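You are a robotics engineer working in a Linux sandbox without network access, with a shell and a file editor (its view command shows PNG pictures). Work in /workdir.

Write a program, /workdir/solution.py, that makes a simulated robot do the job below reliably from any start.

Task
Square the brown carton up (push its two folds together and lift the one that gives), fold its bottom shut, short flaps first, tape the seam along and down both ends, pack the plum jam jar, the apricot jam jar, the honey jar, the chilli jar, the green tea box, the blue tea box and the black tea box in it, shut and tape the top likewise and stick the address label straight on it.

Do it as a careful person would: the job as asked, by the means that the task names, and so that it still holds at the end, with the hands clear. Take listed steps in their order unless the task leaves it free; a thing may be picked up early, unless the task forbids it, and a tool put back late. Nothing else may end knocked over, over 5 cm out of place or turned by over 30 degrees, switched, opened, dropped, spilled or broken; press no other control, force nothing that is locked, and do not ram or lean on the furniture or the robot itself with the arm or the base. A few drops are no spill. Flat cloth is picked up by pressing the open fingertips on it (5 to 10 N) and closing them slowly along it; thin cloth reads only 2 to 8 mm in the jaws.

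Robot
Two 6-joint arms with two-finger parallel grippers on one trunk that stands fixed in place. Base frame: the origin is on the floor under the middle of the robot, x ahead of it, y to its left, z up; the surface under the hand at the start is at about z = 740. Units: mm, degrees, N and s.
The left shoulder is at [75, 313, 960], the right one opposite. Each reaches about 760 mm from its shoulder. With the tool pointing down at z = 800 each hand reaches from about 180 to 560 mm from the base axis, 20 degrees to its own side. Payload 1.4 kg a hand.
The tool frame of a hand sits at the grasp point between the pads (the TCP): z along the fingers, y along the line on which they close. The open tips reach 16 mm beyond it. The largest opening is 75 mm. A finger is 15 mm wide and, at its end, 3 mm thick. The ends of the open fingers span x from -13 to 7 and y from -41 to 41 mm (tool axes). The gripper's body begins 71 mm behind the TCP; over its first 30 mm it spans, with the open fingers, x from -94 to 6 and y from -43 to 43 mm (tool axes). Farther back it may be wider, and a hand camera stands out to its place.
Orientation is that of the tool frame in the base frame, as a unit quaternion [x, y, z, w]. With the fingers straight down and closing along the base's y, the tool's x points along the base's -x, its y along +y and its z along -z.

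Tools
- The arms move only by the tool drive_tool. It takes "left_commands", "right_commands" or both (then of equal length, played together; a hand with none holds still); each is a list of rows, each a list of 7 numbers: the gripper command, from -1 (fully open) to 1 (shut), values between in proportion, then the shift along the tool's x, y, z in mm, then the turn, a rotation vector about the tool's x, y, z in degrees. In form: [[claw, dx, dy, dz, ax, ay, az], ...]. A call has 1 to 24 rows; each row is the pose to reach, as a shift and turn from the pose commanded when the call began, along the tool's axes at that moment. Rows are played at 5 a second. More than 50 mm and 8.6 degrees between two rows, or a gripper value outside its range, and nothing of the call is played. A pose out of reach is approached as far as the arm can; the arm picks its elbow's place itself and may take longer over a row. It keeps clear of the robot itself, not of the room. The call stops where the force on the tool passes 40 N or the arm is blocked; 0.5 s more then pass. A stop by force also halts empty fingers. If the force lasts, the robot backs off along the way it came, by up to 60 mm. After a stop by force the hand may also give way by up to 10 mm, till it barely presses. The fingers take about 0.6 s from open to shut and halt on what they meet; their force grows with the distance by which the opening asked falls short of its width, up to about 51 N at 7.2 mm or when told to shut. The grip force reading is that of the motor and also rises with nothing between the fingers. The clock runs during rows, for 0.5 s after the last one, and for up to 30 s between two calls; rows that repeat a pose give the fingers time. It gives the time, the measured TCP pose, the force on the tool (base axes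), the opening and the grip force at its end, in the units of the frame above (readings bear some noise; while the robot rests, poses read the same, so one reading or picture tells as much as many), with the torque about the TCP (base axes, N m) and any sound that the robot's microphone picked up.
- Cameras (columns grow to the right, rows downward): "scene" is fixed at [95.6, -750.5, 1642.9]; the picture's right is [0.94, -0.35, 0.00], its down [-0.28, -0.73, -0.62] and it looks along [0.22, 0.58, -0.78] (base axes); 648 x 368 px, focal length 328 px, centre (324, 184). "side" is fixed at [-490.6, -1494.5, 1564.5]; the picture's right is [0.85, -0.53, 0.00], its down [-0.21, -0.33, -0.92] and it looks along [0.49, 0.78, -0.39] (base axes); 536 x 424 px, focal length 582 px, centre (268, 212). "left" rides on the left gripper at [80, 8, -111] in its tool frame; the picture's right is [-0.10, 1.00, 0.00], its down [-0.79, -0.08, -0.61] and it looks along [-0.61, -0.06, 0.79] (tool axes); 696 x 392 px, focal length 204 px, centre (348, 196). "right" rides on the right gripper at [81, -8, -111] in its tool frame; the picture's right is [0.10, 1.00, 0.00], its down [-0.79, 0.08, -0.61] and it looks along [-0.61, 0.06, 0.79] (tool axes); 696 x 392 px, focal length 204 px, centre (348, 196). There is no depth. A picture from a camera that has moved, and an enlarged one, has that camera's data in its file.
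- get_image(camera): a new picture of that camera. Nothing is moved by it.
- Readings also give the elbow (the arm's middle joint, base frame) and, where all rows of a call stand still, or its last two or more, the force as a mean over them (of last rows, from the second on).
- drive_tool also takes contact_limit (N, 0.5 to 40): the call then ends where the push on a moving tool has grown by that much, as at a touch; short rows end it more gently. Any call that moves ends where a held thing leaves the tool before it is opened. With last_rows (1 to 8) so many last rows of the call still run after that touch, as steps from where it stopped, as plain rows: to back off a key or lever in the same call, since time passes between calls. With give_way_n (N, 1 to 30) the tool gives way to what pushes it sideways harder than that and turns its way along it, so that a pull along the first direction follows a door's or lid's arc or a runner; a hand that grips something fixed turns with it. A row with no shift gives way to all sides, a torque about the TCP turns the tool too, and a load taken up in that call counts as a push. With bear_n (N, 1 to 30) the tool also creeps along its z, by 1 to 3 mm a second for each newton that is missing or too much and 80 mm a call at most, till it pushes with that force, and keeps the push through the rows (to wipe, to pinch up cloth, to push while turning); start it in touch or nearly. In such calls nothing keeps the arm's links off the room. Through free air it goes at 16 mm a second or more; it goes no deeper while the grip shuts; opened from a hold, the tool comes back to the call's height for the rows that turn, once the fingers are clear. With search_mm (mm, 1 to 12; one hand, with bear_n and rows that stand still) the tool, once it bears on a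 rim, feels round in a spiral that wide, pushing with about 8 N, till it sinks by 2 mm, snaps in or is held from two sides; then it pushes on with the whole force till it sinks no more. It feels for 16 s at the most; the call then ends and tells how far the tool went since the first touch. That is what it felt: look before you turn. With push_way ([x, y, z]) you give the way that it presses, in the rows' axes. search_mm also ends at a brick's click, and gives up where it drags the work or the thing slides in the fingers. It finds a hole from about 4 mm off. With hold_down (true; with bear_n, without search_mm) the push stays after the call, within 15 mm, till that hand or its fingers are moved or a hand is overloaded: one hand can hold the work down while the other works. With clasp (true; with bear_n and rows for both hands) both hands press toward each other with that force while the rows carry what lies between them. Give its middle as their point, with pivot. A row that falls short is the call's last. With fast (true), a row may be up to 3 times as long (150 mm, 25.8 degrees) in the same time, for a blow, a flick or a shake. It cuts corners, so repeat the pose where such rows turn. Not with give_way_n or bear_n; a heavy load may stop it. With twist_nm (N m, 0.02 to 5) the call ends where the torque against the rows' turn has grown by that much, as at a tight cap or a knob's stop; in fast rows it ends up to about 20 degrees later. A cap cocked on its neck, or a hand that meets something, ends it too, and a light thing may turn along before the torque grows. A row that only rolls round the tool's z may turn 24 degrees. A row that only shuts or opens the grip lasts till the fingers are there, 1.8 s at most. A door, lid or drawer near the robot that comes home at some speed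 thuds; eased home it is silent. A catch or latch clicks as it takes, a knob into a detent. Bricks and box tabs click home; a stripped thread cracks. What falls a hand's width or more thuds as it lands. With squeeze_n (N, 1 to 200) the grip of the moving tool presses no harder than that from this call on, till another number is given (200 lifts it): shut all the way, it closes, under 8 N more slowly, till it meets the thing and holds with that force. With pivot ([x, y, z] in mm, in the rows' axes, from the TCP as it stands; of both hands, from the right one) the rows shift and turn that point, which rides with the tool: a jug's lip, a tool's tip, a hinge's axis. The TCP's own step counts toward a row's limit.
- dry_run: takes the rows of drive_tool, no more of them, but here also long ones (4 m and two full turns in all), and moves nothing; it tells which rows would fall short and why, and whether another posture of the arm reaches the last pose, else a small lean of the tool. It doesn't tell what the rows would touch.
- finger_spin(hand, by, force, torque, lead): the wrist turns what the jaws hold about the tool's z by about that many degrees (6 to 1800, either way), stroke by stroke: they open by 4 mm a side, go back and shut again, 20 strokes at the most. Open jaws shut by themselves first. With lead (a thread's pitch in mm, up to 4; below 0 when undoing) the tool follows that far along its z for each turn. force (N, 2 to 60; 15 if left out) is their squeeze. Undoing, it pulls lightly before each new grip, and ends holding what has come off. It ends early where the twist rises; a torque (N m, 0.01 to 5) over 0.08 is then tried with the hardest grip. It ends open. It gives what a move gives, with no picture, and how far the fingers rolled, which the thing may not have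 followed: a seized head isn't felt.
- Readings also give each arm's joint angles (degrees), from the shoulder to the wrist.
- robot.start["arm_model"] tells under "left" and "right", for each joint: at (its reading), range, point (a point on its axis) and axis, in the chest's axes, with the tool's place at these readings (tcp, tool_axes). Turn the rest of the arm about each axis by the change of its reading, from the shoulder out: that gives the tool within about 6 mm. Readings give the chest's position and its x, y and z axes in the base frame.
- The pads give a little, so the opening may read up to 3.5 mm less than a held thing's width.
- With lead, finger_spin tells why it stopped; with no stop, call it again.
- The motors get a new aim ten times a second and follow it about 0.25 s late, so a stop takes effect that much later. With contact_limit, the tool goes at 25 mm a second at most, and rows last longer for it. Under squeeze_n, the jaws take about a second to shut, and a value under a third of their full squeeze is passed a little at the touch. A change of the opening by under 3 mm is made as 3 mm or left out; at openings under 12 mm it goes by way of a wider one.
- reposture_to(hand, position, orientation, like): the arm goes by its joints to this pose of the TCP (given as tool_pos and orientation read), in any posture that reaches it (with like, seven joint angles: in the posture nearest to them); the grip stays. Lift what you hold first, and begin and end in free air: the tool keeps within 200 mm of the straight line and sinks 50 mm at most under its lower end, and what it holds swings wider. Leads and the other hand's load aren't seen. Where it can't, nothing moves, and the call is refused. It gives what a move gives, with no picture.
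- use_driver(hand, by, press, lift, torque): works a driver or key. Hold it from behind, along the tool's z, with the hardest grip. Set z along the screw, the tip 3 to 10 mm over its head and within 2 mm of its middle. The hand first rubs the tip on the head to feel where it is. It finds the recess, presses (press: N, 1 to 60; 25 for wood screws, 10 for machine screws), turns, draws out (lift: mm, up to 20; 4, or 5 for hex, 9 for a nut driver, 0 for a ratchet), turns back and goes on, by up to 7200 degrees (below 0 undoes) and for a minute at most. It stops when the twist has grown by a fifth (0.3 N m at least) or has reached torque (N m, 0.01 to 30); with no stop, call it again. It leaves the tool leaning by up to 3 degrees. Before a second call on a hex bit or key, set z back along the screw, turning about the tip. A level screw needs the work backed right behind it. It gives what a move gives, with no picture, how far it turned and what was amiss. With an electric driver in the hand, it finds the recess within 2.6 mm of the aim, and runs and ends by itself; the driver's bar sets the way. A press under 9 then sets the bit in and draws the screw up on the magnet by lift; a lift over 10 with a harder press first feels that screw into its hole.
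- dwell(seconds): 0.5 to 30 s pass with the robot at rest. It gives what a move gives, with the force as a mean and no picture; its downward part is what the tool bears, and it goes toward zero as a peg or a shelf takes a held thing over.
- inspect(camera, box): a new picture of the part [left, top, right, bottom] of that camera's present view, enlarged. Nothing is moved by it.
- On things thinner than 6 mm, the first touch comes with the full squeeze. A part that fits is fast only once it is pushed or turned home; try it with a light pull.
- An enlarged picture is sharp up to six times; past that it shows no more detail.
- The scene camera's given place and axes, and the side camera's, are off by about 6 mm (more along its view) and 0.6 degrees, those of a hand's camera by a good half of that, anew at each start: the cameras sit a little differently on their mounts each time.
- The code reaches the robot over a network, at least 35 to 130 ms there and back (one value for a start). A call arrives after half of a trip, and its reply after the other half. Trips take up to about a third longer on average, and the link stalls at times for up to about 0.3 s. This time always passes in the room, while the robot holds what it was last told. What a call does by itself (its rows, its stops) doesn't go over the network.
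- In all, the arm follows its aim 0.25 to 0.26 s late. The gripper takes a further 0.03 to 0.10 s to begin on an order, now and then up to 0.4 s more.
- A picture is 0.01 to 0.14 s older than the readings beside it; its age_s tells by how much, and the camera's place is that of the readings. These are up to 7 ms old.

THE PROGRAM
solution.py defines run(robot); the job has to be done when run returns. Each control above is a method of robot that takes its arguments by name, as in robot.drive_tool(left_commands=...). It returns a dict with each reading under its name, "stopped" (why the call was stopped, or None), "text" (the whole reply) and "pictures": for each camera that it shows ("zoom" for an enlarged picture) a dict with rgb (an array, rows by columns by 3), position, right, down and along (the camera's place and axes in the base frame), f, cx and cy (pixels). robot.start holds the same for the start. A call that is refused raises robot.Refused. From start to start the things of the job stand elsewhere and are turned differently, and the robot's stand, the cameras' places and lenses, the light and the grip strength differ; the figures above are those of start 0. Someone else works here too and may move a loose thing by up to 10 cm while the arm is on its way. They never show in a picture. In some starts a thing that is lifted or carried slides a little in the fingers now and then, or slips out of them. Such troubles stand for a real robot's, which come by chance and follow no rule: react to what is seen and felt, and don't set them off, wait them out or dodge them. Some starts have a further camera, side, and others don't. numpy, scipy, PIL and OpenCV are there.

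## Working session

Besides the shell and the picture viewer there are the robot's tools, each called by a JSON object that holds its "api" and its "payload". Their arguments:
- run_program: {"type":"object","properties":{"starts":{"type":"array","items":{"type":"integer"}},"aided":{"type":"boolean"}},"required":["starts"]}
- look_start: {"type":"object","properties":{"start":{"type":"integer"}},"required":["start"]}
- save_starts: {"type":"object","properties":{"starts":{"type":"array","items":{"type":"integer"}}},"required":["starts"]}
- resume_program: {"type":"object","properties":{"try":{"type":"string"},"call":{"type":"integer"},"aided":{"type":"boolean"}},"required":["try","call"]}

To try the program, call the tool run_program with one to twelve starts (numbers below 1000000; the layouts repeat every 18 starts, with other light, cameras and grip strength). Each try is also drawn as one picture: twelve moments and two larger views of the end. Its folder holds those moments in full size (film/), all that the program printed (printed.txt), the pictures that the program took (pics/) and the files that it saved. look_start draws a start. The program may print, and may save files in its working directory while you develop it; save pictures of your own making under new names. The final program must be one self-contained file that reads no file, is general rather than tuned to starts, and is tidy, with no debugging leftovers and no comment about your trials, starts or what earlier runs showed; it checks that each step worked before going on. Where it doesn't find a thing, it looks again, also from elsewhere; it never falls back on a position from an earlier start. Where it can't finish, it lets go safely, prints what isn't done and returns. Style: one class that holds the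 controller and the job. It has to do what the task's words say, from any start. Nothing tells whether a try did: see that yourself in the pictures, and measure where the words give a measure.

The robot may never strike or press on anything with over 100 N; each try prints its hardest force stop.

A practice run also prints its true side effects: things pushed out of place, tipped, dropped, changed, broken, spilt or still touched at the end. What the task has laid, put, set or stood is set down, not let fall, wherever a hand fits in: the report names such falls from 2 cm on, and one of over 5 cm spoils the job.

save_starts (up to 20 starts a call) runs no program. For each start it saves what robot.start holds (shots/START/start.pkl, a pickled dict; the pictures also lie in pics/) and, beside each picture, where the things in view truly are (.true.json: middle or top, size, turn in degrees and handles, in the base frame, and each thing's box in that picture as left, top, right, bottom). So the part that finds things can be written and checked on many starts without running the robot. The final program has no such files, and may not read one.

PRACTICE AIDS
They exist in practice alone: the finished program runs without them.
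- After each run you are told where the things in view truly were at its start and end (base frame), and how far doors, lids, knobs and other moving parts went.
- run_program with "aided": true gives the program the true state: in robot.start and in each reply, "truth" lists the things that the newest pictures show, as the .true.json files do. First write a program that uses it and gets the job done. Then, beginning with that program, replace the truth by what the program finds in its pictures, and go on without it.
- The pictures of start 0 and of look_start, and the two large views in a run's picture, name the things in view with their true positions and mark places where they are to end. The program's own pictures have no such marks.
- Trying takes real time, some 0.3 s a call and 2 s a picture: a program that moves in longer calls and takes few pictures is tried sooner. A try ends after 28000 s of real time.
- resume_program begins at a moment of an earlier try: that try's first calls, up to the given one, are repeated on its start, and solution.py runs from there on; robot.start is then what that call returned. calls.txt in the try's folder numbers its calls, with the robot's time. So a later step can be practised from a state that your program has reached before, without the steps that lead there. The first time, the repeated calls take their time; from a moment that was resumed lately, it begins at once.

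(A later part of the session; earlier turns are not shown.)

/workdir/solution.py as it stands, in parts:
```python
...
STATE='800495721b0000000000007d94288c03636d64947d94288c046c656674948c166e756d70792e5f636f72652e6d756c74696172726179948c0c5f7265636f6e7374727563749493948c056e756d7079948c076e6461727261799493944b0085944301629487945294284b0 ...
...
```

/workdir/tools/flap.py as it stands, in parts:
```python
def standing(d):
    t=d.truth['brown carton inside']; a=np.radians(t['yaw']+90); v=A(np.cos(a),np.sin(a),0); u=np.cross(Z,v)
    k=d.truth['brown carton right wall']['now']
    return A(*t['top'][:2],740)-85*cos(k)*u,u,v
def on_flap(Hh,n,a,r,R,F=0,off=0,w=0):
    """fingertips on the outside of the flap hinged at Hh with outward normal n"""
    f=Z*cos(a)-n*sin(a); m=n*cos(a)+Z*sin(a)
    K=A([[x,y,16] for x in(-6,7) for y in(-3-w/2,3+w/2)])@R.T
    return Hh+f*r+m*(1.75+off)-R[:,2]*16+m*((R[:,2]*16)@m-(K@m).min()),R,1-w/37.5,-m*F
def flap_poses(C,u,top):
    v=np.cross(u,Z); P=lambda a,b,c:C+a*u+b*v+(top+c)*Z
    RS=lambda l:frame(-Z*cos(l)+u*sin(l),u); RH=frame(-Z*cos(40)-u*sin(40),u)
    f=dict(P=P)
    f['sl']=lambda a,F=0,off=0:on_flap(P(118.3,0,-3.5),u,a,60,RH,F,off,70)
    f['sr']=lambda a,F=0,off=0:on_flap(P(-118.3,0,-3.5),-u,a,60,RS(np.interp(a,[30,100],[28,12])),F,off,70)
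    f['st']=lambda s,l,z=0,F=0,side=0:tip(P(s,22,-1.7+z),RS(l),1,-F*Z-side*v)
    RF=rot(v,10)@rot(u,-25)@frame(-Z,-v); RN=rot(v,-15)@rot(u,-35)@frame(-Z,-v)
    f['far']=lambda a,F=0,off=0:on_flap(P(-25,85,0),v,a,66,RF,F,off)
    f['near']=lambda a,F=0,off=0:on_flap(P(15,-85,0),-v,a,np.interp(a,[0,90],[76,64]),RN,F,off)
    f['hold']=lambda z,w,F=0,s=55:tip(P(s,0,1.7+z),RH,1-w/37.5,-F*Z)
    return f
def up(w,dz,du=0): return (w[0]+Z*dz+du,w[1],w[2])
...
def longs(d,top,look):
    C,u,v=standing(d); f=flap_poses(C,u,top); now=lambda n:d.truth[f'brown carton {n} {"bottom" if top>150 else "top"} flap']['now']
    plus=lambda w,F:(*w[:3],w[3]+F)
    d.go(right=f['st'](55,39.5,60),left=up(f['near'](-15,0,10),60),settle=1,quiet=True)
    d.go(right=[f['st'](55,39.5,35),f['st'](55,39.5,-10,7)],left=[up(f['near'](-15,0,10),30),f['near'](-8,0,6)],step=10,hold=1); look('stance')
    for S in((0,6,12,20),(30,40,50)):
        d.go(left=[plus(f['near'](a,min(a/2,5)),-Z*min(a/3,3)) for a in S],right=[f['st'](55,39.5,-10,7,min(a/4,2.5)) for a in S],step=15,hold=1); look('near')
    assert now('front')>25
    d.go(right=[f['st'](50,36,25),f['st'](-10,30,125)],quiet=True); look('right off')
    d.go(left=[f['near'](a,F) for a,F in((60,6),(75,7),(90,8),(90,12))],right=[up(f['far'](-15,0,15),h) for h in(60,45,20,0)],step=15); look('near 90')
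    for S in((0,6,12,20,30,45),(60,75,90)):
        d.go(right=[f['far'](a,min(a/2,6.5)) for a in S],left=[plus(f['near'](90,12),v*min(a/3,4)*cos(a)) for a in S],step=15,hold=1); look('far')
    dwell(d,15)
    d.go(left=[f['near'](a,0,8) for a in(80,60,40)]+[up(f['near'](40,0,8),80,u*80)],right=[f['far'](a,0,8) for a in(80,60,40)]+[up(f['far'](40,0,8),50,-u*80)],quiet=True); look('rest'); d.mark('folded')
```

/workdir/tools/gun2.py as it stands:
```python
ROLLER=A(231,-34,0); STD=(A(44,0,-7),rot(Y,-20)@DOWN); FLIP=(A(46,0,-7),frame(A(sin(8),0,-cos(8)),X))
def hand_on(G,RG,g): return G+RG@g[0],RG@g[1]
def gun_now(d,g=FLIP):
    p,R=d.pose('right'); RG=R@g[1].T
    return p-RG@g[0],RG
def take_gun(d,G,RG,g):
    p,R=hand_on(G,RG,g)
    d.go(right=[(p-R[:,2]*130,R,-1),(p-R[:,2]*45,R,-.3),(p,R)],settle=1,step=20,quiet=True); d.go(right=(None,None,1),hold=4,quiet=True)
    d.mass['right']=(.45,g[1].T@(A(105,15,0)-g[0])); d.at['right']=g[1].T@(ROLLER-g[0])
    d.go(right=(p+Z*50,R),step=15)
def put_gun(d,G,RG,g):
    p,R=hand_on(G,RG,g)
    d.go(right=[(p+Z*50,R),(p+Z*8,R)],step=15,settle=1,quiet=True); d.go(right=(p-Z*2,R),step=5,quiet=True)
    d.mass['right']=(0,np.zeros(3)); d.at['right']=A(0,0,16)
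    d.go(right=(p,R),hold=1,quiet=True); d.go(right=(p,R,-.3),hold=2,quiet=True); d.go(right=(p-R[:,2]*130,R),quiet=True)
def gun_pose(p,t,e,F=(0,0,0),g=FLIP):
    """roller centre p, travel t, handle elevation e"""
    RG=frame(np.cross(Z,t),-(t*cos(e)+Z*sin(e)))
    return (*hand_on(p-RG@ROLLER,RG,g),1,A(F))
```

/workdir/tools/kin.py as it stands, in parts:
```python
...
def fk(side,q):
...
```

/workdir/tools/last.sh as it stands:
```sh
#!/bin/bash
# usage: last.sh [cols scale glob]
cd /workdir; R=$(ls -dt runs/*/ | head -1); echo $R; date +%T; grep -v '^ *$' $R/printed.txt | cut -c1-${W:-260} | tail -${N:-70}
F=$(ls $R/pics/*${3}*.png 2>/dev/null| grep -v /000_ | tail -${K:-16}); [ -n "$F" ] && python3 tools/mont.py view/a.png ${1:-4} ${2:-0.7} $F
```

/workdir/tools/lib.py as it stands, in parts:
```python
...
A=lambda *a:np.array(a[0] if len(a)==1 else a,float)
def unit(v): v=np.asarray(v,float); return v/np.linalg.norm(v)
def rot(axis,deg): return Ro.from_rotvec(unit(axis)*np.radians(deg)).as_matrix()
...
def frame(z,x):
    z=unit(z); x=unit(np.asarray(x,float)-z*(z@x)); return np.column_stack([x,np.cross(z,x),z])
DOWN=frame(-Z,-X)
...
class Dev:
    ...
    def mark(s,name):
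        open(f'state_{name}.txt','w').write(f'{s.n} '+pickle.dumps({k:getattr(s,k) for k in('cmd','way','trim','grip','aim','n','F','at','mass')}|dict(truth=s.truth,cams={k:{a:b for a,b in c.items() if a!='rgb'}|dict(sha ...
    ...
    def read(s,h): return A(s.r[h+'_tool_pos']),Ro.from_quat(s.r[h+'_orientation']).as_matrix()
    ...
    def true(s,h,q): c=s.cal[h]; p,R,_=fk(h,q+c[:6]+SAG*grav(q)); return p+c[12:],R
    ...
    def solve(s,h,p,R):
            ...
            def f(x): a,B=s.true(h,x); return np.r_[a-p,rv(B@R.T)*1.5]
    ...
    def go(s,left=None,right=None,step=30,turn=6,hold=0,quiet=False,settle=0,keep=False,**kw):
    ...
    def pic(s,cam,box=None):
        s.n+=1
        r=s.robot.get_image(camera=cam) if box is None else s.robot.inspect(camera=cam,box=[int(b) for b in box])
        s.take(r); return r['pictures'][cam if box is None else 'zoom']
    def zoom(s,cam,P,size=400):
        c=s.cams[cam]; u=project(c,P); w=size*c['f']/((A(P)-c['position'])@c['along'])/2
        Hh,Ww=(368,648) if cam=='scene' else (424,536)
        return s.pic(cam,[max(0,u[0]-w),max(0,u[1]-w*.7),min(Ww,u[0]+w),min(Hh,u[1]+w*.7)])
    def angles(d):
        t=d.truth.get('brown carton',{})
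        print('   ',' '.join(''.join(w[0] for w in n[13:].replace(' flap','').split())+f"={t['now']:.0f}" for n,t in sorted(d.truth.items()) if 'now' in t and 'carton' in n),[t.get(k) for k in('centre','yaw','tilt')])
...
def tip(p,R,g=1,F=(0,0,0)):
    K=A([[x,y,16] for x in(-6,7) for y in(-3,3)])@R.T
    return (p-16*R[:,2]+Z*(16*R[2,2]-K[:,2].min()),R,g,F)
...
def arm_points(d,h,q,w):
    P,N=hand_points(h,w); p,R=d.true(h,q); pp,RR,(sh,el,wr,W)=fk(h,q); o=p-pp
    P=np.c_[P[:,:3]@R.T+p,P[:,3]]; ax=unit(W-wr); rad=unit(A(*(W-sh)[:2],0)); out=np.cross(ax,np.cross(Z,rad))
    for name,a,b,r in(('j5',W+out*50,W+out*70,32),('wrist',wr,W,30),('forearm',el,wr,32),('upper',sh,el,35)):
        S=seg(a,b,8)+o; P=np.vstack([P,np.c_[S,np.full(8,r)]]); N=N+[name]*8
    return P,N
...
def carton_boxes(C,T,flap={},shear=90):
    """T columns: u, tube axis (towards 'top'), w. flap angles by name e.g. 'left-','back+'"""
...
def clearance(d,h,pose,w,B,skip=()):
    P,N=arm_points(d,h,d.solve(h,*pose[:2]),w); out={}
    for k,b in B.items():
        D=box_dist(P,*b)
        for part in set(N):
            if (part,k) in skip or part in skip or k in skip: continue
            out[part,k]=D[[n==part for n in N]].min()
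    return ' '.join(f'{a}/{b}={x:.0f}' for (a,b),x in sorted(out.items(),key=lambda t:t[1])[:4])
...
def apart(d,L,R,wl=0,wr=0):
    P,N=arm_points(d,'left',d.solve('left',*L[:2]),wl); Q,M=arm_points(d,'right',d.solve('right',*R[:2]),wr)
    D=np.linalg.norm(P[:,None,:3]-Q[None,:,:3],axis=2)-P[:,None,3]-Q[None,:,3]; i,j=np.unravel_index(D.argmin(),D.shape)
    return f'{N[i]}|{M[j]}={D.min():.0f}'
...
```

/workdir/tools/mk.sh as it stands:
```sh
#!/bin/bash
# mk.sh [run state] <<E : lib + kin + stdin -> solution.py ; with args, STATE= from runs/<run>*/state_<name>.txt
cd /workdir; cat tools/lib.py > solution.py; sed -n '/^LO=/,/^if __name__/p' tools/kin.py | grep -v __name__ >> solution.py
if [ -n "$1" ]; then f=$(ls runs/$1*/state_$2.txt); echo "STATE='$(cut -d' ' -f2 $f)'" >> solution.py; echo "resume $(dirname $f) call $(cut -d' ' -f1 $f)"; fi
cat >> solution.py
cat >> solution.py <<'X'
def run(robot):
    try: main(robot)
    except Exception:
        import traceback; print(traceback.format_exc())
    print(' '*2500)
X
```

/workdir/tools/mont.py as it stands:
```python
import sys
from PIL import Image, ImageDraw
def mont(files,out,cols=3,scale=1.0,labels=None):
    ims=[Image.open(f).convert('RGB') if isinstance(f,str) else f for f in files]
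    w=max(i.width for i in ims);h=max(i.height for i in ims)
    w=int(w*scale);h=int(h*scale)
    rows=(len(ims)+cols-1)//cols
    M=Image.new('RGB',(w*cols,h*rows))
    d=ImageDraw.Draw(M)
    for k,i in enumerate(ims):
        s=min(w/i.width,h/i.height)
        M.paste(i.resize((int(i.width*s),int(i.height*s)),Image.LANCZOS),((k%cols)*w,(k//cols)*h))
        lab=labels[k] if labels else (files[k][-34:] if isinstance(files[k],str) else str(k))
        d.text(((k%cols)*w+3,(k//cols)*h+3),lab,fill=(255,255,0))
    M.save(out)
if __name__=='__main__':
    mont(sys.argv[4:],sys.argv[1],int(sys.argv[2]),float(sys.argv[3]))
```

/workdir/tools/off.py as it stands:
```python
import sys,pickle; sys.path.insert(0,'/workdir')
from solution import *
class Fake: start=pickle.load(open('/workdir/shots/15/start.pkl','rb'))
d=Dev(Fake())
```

```bash
cd /workdir && N=200 W=170 K=16 tools/last.sh 4 0.7 | tail -40
```

```text
runs/034_start15/
10:47:43
!! out of reach right [ 431.9 -133.8 1020.3] [10. 30. 65. 86. 68. 83.] [-0.  0. -1.  1. -3. -2.]
  ## 59 left hand out of reach, approached as far as the arm can: row 1 (row 1: the arm would meet the other arm; short by 4.0 mm and 1.0 degrees)
  ## 60 left hand out of reach, approached as far as the arm can: row 4 (row 4: the arm would meet the other arm; short by 5.0 mm and 1.0 degrees)
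  ## 60 the right forearm leant on something, up to 6 N
[60] go t=142 l p=[ 285.2  -70.5 1045.7] e=[-9.7 -1.4 32.6] r=[-1.2 -1.1  0.1] F=[ 0.9 -2.1  2.1] w=0.0 q=[ 68  17  72  66 125  88] 
[60] go t=142 r p=[417.2  -3.3 968. ] e=[-3.7 -0.3 36.5] r=[-0.   0.7 -0.2] F=[-0.8  0.1  1.1] w=0.0 q=[23 38 72 67 51 93] 
stance    bb=-1 bw=92 fb=-1 lb=73 lt=1 lw=88 rb=70 rt=0 rw=88 [[330.0, -75.0, 876.0], -73.0, 90]
  ## 62 left hand out of reach, approached as far as the arm can: row 2 (row 2: the arm would meet the other arm; short by 8.0 mm and 1.0 degrees)
[62] go t=143 l p=[ 289.2  -67.1 1045.2] e=[-47.4 -10.7  34.7] r=[-0.2 -1.2 -0.8] F=[-1.6  2.1 -1.2] w=0.0 q=[ 68  17  73  66 125  86] 
[62] go t=143 r p=[418.6  -3.1 966.7] e=[-2.3 -0.1 35.2] r=[ 0.1  0.4 -0.2] F=[ 0.4 -0.1  1.2] w=0.0 q=[23 38 72 67 51 93] 
near    bb=-1 bw=92 fb=-1 lb=73 lt=1 lw=88 rb=70 rt=0 rw=88 [[330.0, -75.0, 876.0], -73.0, 90]
  ## 64 left hand out of reach, approached as far as the arm can: row 1 (row 1: the arm would meet the other arm; short by 14.0 mm and 1.0 degrees)
[64] go t=144 l p=[ 289.8  -66.9 1045.3] e=[-76.8 -19.7  58.9] r=[-0.2 -1.2 -0.9] F=[-0.5  2.6 -1.6] w=0.0 q=[ 68  17  73  66 125  85] 
[64] go t=144 r p=[418.6  -3.1 966.3] e=[-2.3 -0.1 34.8] r=[-0.   0.6 -0.2] F=[-0.2 -1.7  0.8] w=0.0 q=[23 38 72 67 51 93] 
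near    bb=-1 bw=92 fb=-1 lb=73 lt=1 lw=88 rb=70 rt=0 rw=88 [[330.0, -75.0, 876.0], -73.0, 90]
Traceback (most recent call last):
  File "solution.py", line 289, in run
    try: main(robot)
         ~~~~^^^^^^^
  File "solution.py", line 282, in main
    longs(d,187,look)
    ~~~~~^^^^^^^^^^^^
  File "solution.py", line 252, in longs
    assert now('front')>25
           ^^^^^^^^^^^^^^^
AssertionError
```

View /workdir/view/a.png

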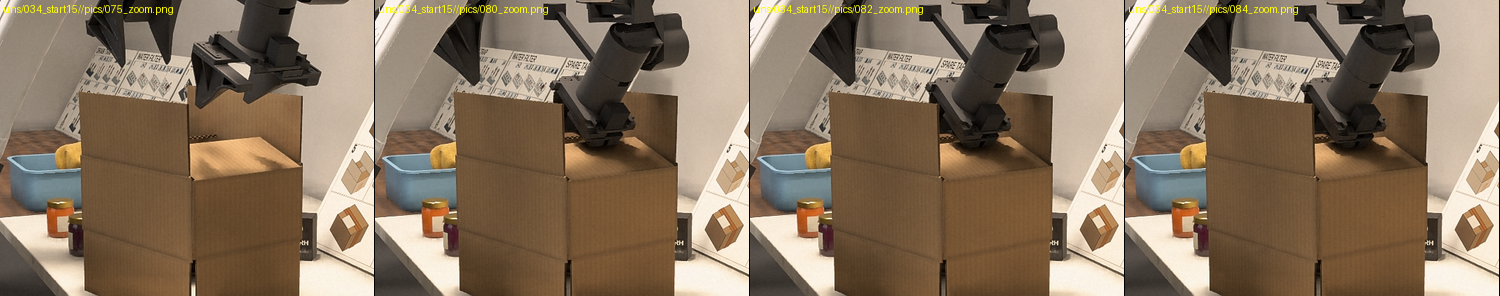

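```bash
cd /workdir && cat > /tmp/c.py <<'E'
exec(open('/workdir/tools/off.py').read())
C=A(411,-52,740);u=rot(Z,17)@Y;v=np.cross(u,Z);f=flap_poses(C,u,187);P=f['P']
print('fail',apart(d,d.true('left',A(68,17,72,66,125,88)),d.true('right',A(23,38,72,67,51,93))))
for lean,fw,yaw in((15,35,0),(40,15,0),(45,25,0),(40,0,0),(40,20,-40),(50,15,-60)):
    RN=rot(v,-lean)@rot(u,-fw)@frame(-Z,-v)@rot(Z,yaw)
    for a,z in((-15,60),(0,0),(50,0)):
        L=up(on_flap(P(20,-85,0),-v,a,74,RN),z); R=f['st'](55,39.5,z)
        print(lean,fw,yaw,a,d.solve('left',*L[:2]).round(),apart(d,L,R))
for lean,fw,yaw in((30,25,0),(40,20,0),(40,30,0)):
    RN=rot(v,-lean)@rot(u,-fw)@frame(-Z,-v)@rot(Z,yaw)
    for a,z in((-15,60),(0,0),(50,0)):
        L=up(on_flap(P(20,85,0),v,a,70,RN),z); R=tip(P(55,-22,z),f['st'](0,39.5)[1])
        print('far',lean,fw,yaw,a,d.solve('left',*L[:2]).round(),apart(d,L,R))
E
python3 /tmp/c.py
```

```text
fail body|forearm=77
15 35 0 -15 [ 67.  19.  63.  74. 124.  87.] finger|camera=80
15 35 0 0 [ 64.  16.  81.  58. 123.  83.] finger|camera=62
15 35 0 50 [ 55.  18.  84.  48. 119.  74.] finger|camera=-2
40 15 0 -15 [54. -3. 98. 38. 92. 79.] finger|camera=49
40 15 0 0 [ 51.  -1. 109.  25.  90.  77.] finger|camera=33
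40 15 0 50 [ 41.   5. 107.  21.  84.  70.] body|camera=6
45 25 0 -15 [ 59.  -8. 107.  28. 105.  84.] finger|camera=71
45 25 0 0 [ 56.  -6. 119.  14. 102.  81.] finger|camera=55
45 25 0 50 [ 45.  -0. 118.   7.  94.  74.] tip|body=23
40 0 0 -15 [46.  4. 92. 44. 73. 72.] body|camera=18
40 0 0 0 [ 43.   5. 102.  32.  71.  70.] body|camera=4
40 0 0 50 [35. 14. 97. 32. 67. 63.] body|camera=0
!! out of reach left [ 290.2  -57.9 1068. ] [ 56.  -9. 109.  32.  97. 116.] [ 1.  1. -0.  1. -2. -7.]
40 20 -40 -15 [ 56.  -9. 109.  32.  97. 116.] body|camera=82
40 20 -40 0 [ 53.  -7. 120.  19.  96. 116.] tip|body=68
40 20 -40 50 [ 44.  -0. 119.  13.  90. 111.] tip|body=23
50 15 -60 -15 [ 47. -10. 116.  22.  76. 116.] body|camera=77
50 15 -60 0 [ 44.  -7. 126.   9.  75. 116.] tip|body=64
50 15 -60 50 [ 36.   1. 124.   5.  72. 116.] tip|body=23
far 30 25 0 -15 [31. 29. 54. 53. 91. 58.] camera|camera=15
far 30 25 0 0 [33. 23. 77. 38. 92. 59.] camera|camera=13
far 30 25 0 50 [39. 15. 91. 31. 96. 64.] body|camera=6
far 40 20 0 -15 [27. 24. 67. 42. 78. 59.] camera|camera=34
far 40 20 0 0 [28. 20. 86. 27. 80. 60.] camera|camera=30
far 40 20 0 50 [ 35.  12. 100.  20.  84.  65.] body|camera=17
far 40 30 0 -15 [30. 17. 79. 31. 89. 62.] camera|camera=28
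far 40 30 0 0 [32. 15. 95. 17. 91. 63.] camera|camera=28
far 40 30 0 50 [ 39.   8. 107.  12.  96.  68.] body|camera=6
```

```bash
cd /workdir && ls runs/034_start15/film; python3 tools/mont.py view/a.png 2 1.3 $(ls runs/034_start15/film/*.png | sed -n '6p;11p'); python3 - <<'E'
import sys; sys.path.insert(0,'tools')
from kin import *
np.set_printoptions(precision=0,suppress=True)
print(fk('left',np.array([68,17,72,66,125,88.]))[2]); print(fk('right',np.array([23,38,72,67,51,93.]))[2])
E
```

```text
00_106s.png
01_106s.png
02_113s.png
03_113s.png
04_113s.png
05_134s.png
06_134s.png
07_142s.png
08_142s.png
09_142s.png
10_144s.png
11_144s.png
(array([ 67., 281., 960.]), array([  96.,  210., 1212.]), array([ 188.,  -16., 1277.]), array([ 199.,  -45., 1210.]))
(array([  78., -292.,  960.]), array([ 228., -229., 1168.]), array([ 459., -131., 1141.]), array([ 462., -129., 1067.]))
```

View /workdir/view/a.png

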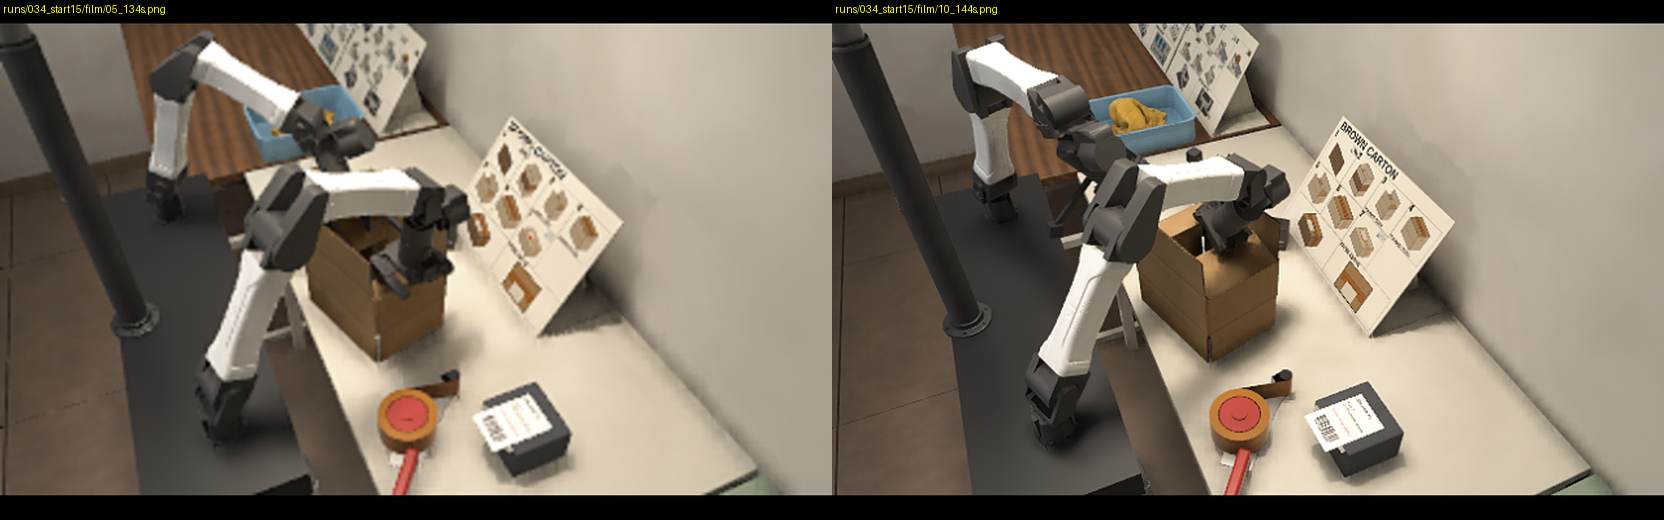

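```bash
cd /workdir && python3 - <<'E'
s=open('/workdir/tools/lib.py').read()
s=s.replace("('forearm',el,wr,32),","('forearm',bend,wr,36),('elbow',el,bend,42),")
s=s.replace("    for name,a,b,r in(('j5'","    f=unit(wr-el); bend=el+60*unit(rot(np.cross(Z,rad),-76.2)@f)+30*f\n    for name,a,b,r in(('j5'")
open('/workdir/tools/lib.py','w').write(s)
E
cat tools/flap.py | tools/mk.sh; cat > /tmp/c.py <<'E'
exec(open('/workdir/tools/off.py').read())
C=A(411,-52,740);u=rot(Z,17)@Y;v=np.cross(u,Z);f=flap_poses(C,u,187);P=f['P']
print('fail',apart(d,d.true('left',A(68,17,72,66,125,88)),d.true('right',A(23,38,72,67,51,93))))
for s,lean,fw,yaw in((45,45,20,0),(45,50,25,30),(45,45,15,60),(30,55,25,60)):
    RN=rot(v,-lean)@rot(u,-fw)@frame(-Z,-v)@rot(Z,yaw)
    for a,z in((-15,60),(0,0),(45,0)):
        L=up(on_flap(P(s,-85,0),-v,a,74,RN),z); R=f['st'](55,39.5,z)
        b={n:b for n,b in carton_boxes(C+Z*(187-50.5),np.column_stack([u,Z,v]),{'front+':a,'left+':95,'right+':95}).items() if '-' not in n}
        print(s,lean,fw,yaw,a,d.solve('left',*L[:2]).round(),apart(d,L,R),clearance(d,'left',L,0,b,('tip',)))
E
python3 /tmp/c.py
```

```text
fail j5|elbow=54
45 45 20 0 -15 [ 55. -13. 111.  29.  97.  81.] finger|camera=78 finger/front+=54 body/front+=82 motor/front+=116 finger/front=139
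45 45 20 0 0 [ 51. -11. 122.  16.  94.  78.] finger|camera=65 finger/front+=1 body/front+=34 motor/front+=60 finger/front=81
45 45 20 0 45 [ 41.  -4. 120.  11.  86.  72.] tip|finger=40 finger/front+=6 body/front+=40 finger/back+=66 motor/front+=67
45 50 25 30 -15 [ 59. -13. 112.  24. 104.  55.] finger|camera=89 finger/front+=50 body/front+=78 motor/front+=123 camera/front+=128
45 50 25 30 0 [ 56. -12. 124.  10. 101.  52.] finger|camera=74 finger/front+=2 body/front+=33 motor/front+=67 finger/front=78
45 50 25 30 45 [ 45.  -6. 123.   4.  93.  46.] finger|camera=31 finger/front+=9 body/front+=39 finger/left+=64 finger/front=69
45 45 15 60 -15 [57. -6. 99. 35. 94. 22.] body|camera=70 finger/front+=53 body/front+=94 camera/front+=111 stalk/front+=125
45 45 15 60 0 [ 54.  -5. 111.  22.  91.  20.] finger|camera=55 finger/front+=3 body/front+=37 motor/front+=80 finger/front=81
45 45 15 60 45 [ 45.   0. 110.  18.  84.  14.] finger|camera=13 finger/front+=8 body/front+=43 finger/left+=68 finger/front=73
30 55 25 60 -15 [ 63. -11. 111.  18. 107.  28.] finger|camera=89 finger/front+=49 body/front+=79 camera/front+=96 stalk/front+=110
30 55 25 60 0 [ 59.  -9. 123.   4. 104.  26.] tip|body=71 finger/front+=4 body/front+=23 motor/front+=71 finger/front=77
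30 55 25 60 45 [ 49.  -4. 123.  -2.  95.  20.] finger|camera=26 finger/front+=9 body/front+=31 camera/front=65 camera/front+=65
```

```bash
cd /workdir; sed -i "s/RN=rot(v,-15)@rot(u,-35)/RN=rot(v,-45)@rot(u,-20)/; s/on_flap(P(15,-85,0)/on_flap(P(42,-85,0)/; s/(30,40,50)/(28,37,45)/" tools/flap.py
cat > /tmp/m.py <<'E'
PARK=(A(299,-473,769),rot(Z,51))
def main(robot):
    d=Dev(robot,state=STATE)
    def look(tag=''): d.zoom('side',A(430,-30,930),500); print(tag,end=''); d.angles()
    longs(d,187,look)
    C,u,v=standing(d); f=flap_poses(C,u,187)
    p,R=hand_on(*PARK,FLIP); d.go(right=[(A(380,-300,1000),DOWN),(p+Z*200,R)],left=[f['hold'](90,60)]*2,quiet=True)
    take_gun(d,*PARK,FLIP); d.pic('right'); d.go(right=(p+Z*200,R),quiet=True)
    d.go(right=gun_pose(f['P'](-190,0,-30),u,92)); d.pic('right'); look('gun'); d.mark('gun')
    d.go(left=[f['hold'](45,60),f['hold'](0,50,10)],step=10,hold=2); look('hold'); d.pic('left'); d.mark('hold')
E
cat tools/flap.py tools/gun2.py /tmp/m.py | tools/mk.sh 033 short
```

```text
resume runs/033_start15 call 57
```

{"api": "resume_program", "payload": {"try": "runs/033_start15", "call": 57, "aided": true}}

```text
start 15: the program ran to its end; ended at 205 s after 33 calls; force stops 0; side effects: parcel left bottom is still touched; parcel gun is still touched; picture: runs/035_start15/film.png
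truly, at the start (base frame, mm): brown carton middle [463.0, 70.0, 742.0], turned -90.0 degrees; plum jam jar middle [343.0, 237.0, 771.0], turned -158.0 degrees; brown carton inside top [418.0, 70.0, 828.0], turned -90.0 degrees; apricot jam jar middle [340.0, 377.0, 771.0], turned 73.0 degrees; honey jar middle [478.0, 342.0, 771.0], turned -95.0 degrees; chilli jar middle [429.0, 412.0, 771.0], turned 163.0 degrees; green tea box middle [541.0, 331.0, 774.0], turned 80.0 degrees; blue tea box middle [631.0, 294.0, 774.0], turned 121.0 degrees; black tea box middle [644.0, 83.0, 774.0], turned -38.0 degrees; address label middle [513.0, -455.0, 815.0], turned -90.0 degrees; brown carton back bottom flap middle [369.0, -100.0, 752.0], turned to 0.0 degrees (shut 90.0, open 0.0); brown carton front bottom flap middle [369.0, 70.0, 742.0], turned to 0.0 degrees (shut 90.0, open 0.0); brown carton right bottom flap middle [373.0, -135.0, 745.0], turned to -0.0 degrees (shut 90.0, open 0.0); brown carton left bottom flap middle [373.0, 105.0, 749.0], turned to 0.0 degrees (shut 90.0, open 0.0); brown carton back wall middle [463.0, -100.0, 752.0], turned to 178.0 degrees (shut 90.0, open 0.0); brown carton right wall middle [463.0, -135.0, 745.0], turned to 2.0 degrees (shut 90.0, open 0.0)
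truly, at the end (base frame, mm): brown carton middle [387.0, -62.0, 876.0], turned -89.0 degrees; plum jam jar middle [343.0, 237.0, 771.0], turned -158.0 degrees; brown carton inside top [473.0, -61.0, 921.0], turned -89.0 degrees; apricot jam jar middle [340.0, 377.0, 771.0], turned 73.0 degrees; honey jar middle [478.0, 342.0, 771.0], turned -95.0 degrees; chilli jar middle [429.0, 412.0, 771.0], turned 163.0 degrees; green tea box middle [541.0, 331.0, 774.0], turned 80.0 degrees; blue tea box middle [631.0, 294.0, 774.0], turned 121.0 degrees; black tea box middle [644.0, 83.0, 774.0], turned -38.0 degrees; address label middle [513.0, -455.0, 815.0], turned -90.0 degrees; brown carton left bottom flap middle [472.0, 23.0, 900.0], turned to 123.3 degrees (shut 90.0, open 0.0); brown carton left wall middle [472.0, 59.0, 876.0], turned to 88.8 degrees (shut 90.0, open 0.0); red tape gun middle [483.0, -335.0, 1035.0], turned 88.0 degrees; brown carton front bottom flap middle [394.0, -62.0, 970.0], turned to 9.6 degrees (shut 90.0, open 0.0); brown carton back wall middle [560.0, -63.0, 876.0], turned to 91.2 degrees (shut 90.0, open 0.0); brown carton left top flap middle [472.0, 58.0, 787.0], turned to 1.1 degrees (shut 90.0, open 0.0)
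truly, parts that move: brown carton back bottom flap turns from 90 (shut) to 0 (open) degrees: 0 at the start, -1.4 to 3.3 on the way, 1.2 at the end; brown carton front bottom flap turns from 90 (shut) to 0 (open) degrees: 0 at the start, -1.4 to 33.5 on the way, 9.6 at the end; brown carton right bottom flap turns from 90 (shut) to 0 (open) degrees: -0 at the start, -0 to 101.7 on the way, 70.1 at the end; brown carton left bottom flap turns from 90 (shut) to 0 (open) degrees: 0 at the start, 0 to 125 on the way, 123.3 at the end; brown carton back wall turns from 90 (shut) to 0 (open) degrees: 178 at the start, 88.9 to 178 on the way, 91.2 at the end; brown carton right wall turns from 90 (shut) to 0 (open) degrees: 2 at the start, 2 to 91.1 on the way, 89.8 at the end; brown carton left wall turns from 90 (shut) to 0 (open) degrees: 87.7 at the start, 87.7 to 91.1 on the way, 88.8 at the end; brown carton right top flap turns from 90 (shut) to 0 (open) degrees: 0 at the start, 0 to 0 on the way, 0 at the end
```

```bash
cd /workdir && N=200 W=170 K=16 tools/last.sh 4 0.7 | tail -40
```

```text
runs/035_start15/
10:52:00
!! out of reach right [ 431.9 -133.8 1020.3] [10. 30. 65. 86. 68. 83.] [-0.  0. -1.  1. -3. -2.]
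  ## 60 the right forearm leant on something, up to 7 N
[60] go t=143 l p=[ 287.8  -35.5 1010.3] e=[-0.1 -0.  -0.7] r=[ 0.2  0.2 -0.2] F=[-0.2 -0.8  1.7] w=0.0 q=[ 54 -11 122  17  96  80] 
[60] go t=143 r p=[426.2  -5.5 928.8] e=[ 5.3 -2.5 -2.6] r=[-1.3 -1.4 -0.5] F=[-1.2  1.1  5.3] w=0.0 q=[22 40 77 59 53 93] 
stance    bb=0 bt=6 bw=92 fb=-1 ft=-0 lb=98 lt=1 lw=88 rb=100 rt=0 rw=88 [[336.0, -76.0, 877.0], -73.0, 90]
  ## 62 the right forearm leant on something, up to 7 N
[62] go t=146 l p=[ 333.2  -18.  1002.5] e=[ 4.7  5.  -6.5] r=[ 1.3 -0.4  0.9] F=[-5.7 -0.3  3.3] w=0.0 q=[ 46  -7 120  15  91  74] 
[62] go t=146 r p=[425.7  -4.5 927.7] e=[ 4.8 -1.6 -3.7] r=[-1.4 -1.5 -0.5] F=[0.5 1.7 5.6] w=0.0 q=[22 40 77 59 53 93] 
near    bb=1 bt=6 bw=92 fb=20 ft=-0 lb=98 lt=1 lw=88 rb=100 rt=0 rw=88 [[337.0, -75.0, 876.0], -73.0, 90]
  ## 64 the right forearm leant on something, up to 5 N
[64] go t=147 l p=[343.2  -7.8 971.7] e=[-11.    7.3 -19.9] r=[ 3.8  2.9 -1. ] F=[-3.7 -1.6  6.3] w=0.0 q=[ 42  -3 121  14  87  71] 
[64] go t=147 r p=[427.1  -5.2 925.9] e=[ 6.2 -2.3 -5.6] r=[-1.6 -1.9 -0.5] F=[0.5 1.5 4.6] w=0.0 q=[22 40 77 58 53 93] 
near    bb=3 bt=8 bw=89 fb=34 ft=-1 lb=100 lt=1 lw=91 rb=102 rt=0 rw=91 [[346.0, -72.0, 876.0], -75.0, 90]
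!! out of reach right [ 435.   -49.  1042.1] [18. 36. 54. 86. 58. 90.] [-1.  0. -1.  2. -4. -3.]
  ## 66 the right forearm leant on something, up to 4 N
right off    bb=1 bt=8 bw=89 fb=26 ft=-1 lb=83 lt=1 lw=91 rb=86 rt=0 rw=91 [[359.0, -59.0, 876.0], -81.0, 90]
!! out of reach right [ 439.3  -63.  1067.2] [16. 33. 54. 86. 59. 90.] [-2.  0. -2.  5. -8. -6.]
[68] go t=155 l p=[329.2  29.6 869.1] e=[-43.1  39.3 -74.1] r=[13.1 12.4 -1.3] F=[-0.4 -0.7 -0.2] w=0.0 q=[ 39   6 129  10  86  67] 
[68] go t=155 r p=[ 530.2  -46.8 1005.9] e=[-2.6 -2.4  6.7] r=[ 1.6 -3.5 -0.2] F=[-0.1  0.2  0.8] w=0.0 q=[26 55 20 76 85  9] 
near 90    bb=1 bt=8 bw=90 fb=13 ft=-2 lb=78 lt=1 lw=90 rb=81 rt=0 rw=90 [[425.0, -67.0, 876.0], -91.0, 90]
!! out of reach right [532.8 -44.4 999.3] [26. 55. 22. 74. 85.  9.] [-1. -1. -1.  2. -4. -1.]
[70] go t=158 l p=[341.5  40.2 867.4] e=[-30.8  49.9 -75.8] r=[14.7 10.7  1.7] F=[-0.4 -1.2  0.7] w=0.0 q=[ 38   6 129   9  89  67] 
[70] go t=158 r p=[422.2 -82.5 967. ] e=[-34.9 -15.  -27.1] r=[-4.8  9.7  0.4] F=[3.3 1.3 1. ] w=0.0 q=[28 30 69 66 86 10] 
far    bb=1 bt=8 bw=90 fb=10 ft=0 lb=77 lt=1 lw=90 rb=76 rt=0 rw=90 [[386.0, -75.0, 876.0], -81.0, 90]
[72] go t=160 l p=[331.9  37.3 865.1] e=[-40.4  46.9 -78.1] r=[14.2 12.4 -0.1] F=[0.5 0.5 0.1] w=0.0 q=[ 38   6 130  10  87  67] 
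[72] go t=160 r p=[418.9 -86.2 929.3] e=[-13.8 -11.2 -17.2] r=[-3.1  3.5 -0.5] F=[ 1.4 -0.4  1.1] w=0.0 q=[28 23 89 47 87 11] 
far    bb=1 bt=8 bw=90 fb=9 ft=1 lb=76 lt=1 lw=90 rb=73 rt=0 rw=90 [[368.0, -76.0, 876.0], -86.0, 90]
rest    bb=1 bt=1 bw=90 fb=9 ft=1 lb=75 lt=1 lw=90 rb=73 rt=0 rw=90 [[388.0, -90.0, 876.0], -89.0, 90]
[82] go t=194 r p=[ 329.8 -439.3  811.1] e=[ 1.8 -2.  -0.9] r=[-0.5  0.2 -0.1] F=[ 0.8  0.2 -5.9] w=21.8 q=[-38  20 125  37  83  87] 
[85] go t=202 r p=[ 487.7 -319.8 1083.4] e=[ 1.6 -1.2  2.7] r=[ 0.3 -0.  -0.3] F=[-0.6  0.9 -3.7] w=21.8 q=[ -4 -14 130 -18  85  -2] 
gun    bb=1 bt=1 bw=90 fb=9 ft=1 lb=75 lt=1 lw=90 rb=73 rt=0 rw=90 [[388.0, -76.0, 876.0], -90.0, 90]
[88] go t=205 l p=[459.5  -9.7 900.7] e=[-14.4  13.3 -44.8] r=[6.1 5.1 0.1] F=[ 3.9 -2.9  2.9] w=49.5 q=[ 33  42  66  52  60 -47] 
hold    bb=1 bt=1 bw=91 fb=10 ft=1 lb=125 lt=1 lw=89 rb=70 rt=0 rw=90 [[386.0, -70.0, 876.0], -89.0, 90]
```

View /workdir/view/a.png

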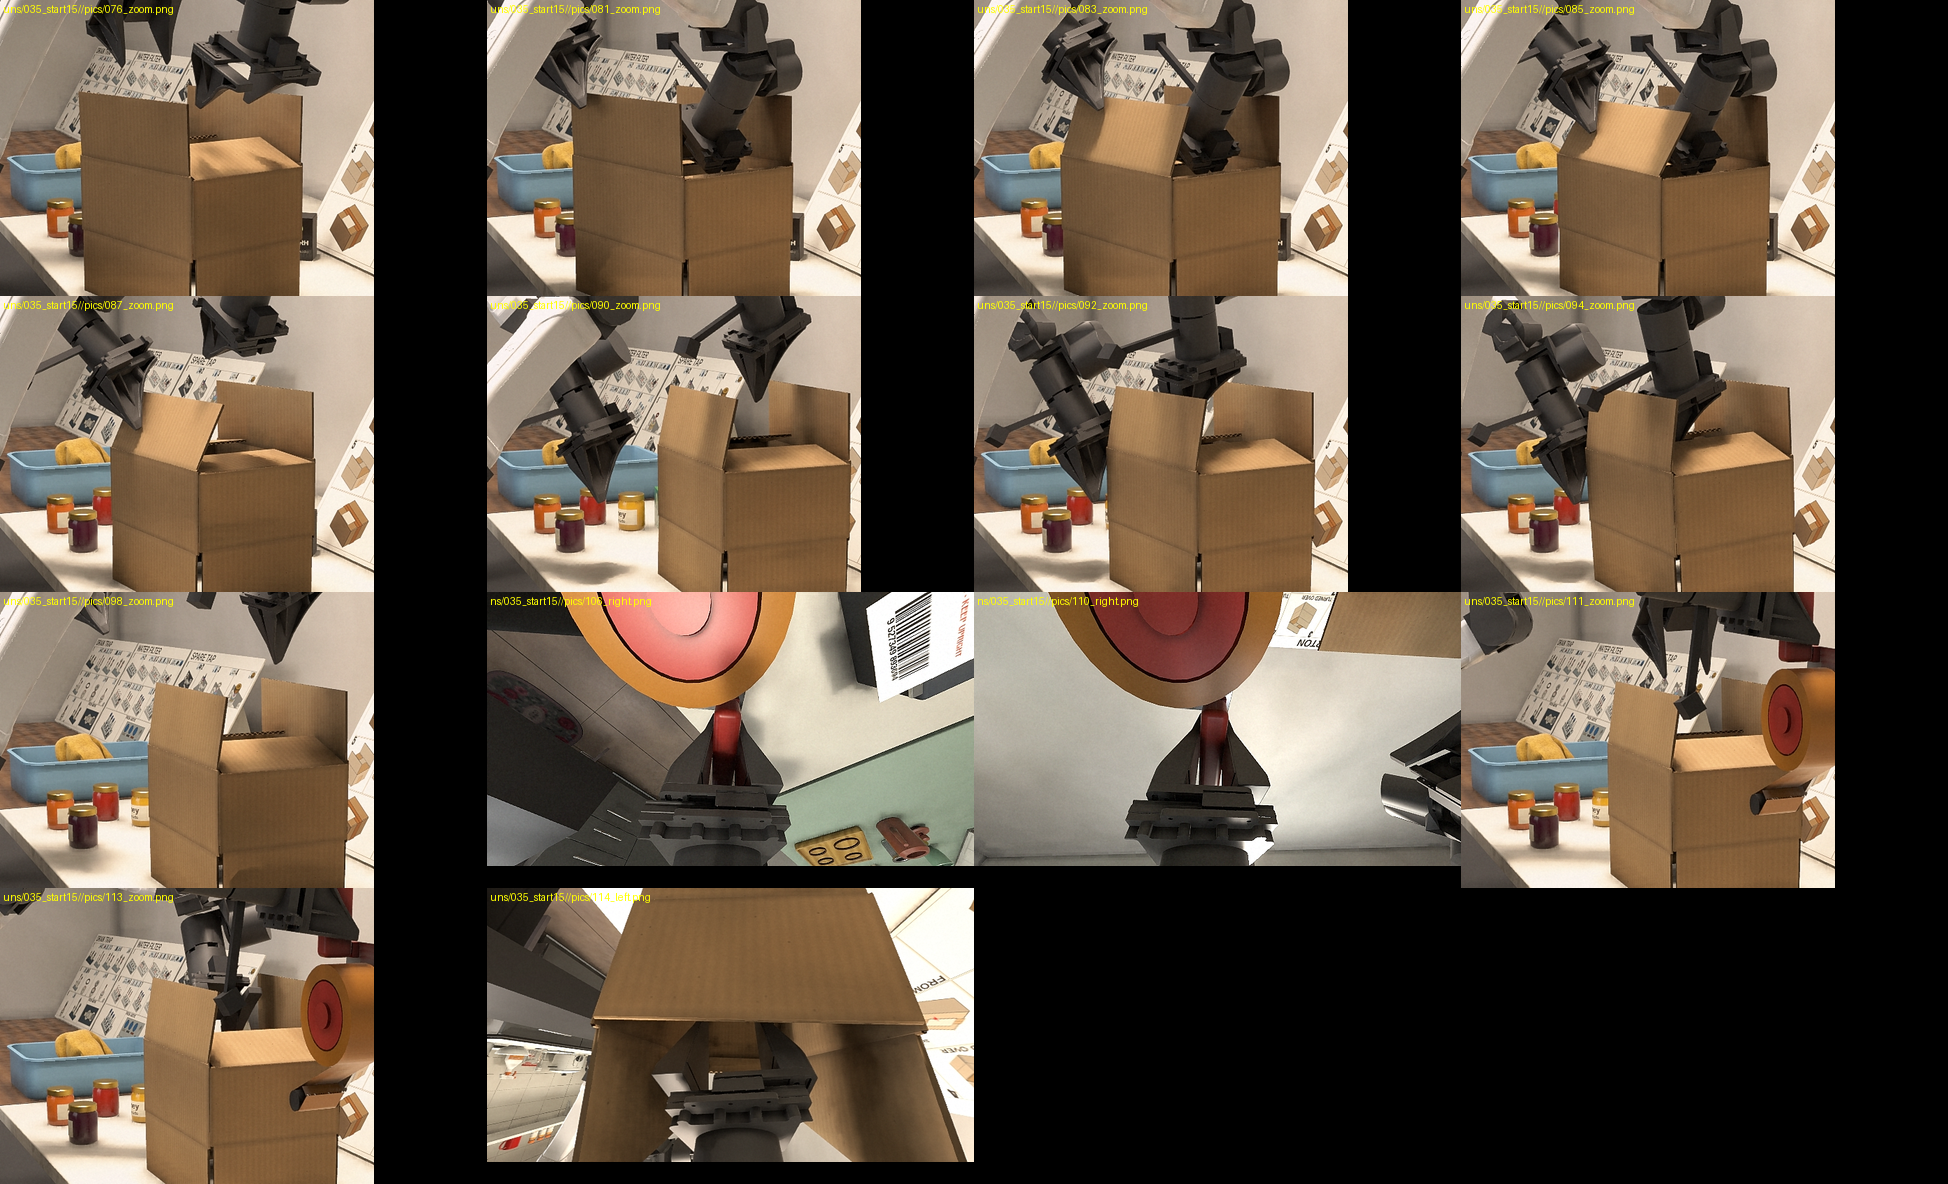

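```bash
cd /workdir && python3 tools/mont.py view/a.png 3 1.2 runs/035_start15/pics/{076,081,085,090,092}_zoom.png $(ls runs/035_start15/film/*.png | sed -n '4p')
```

```text
(no output)
```

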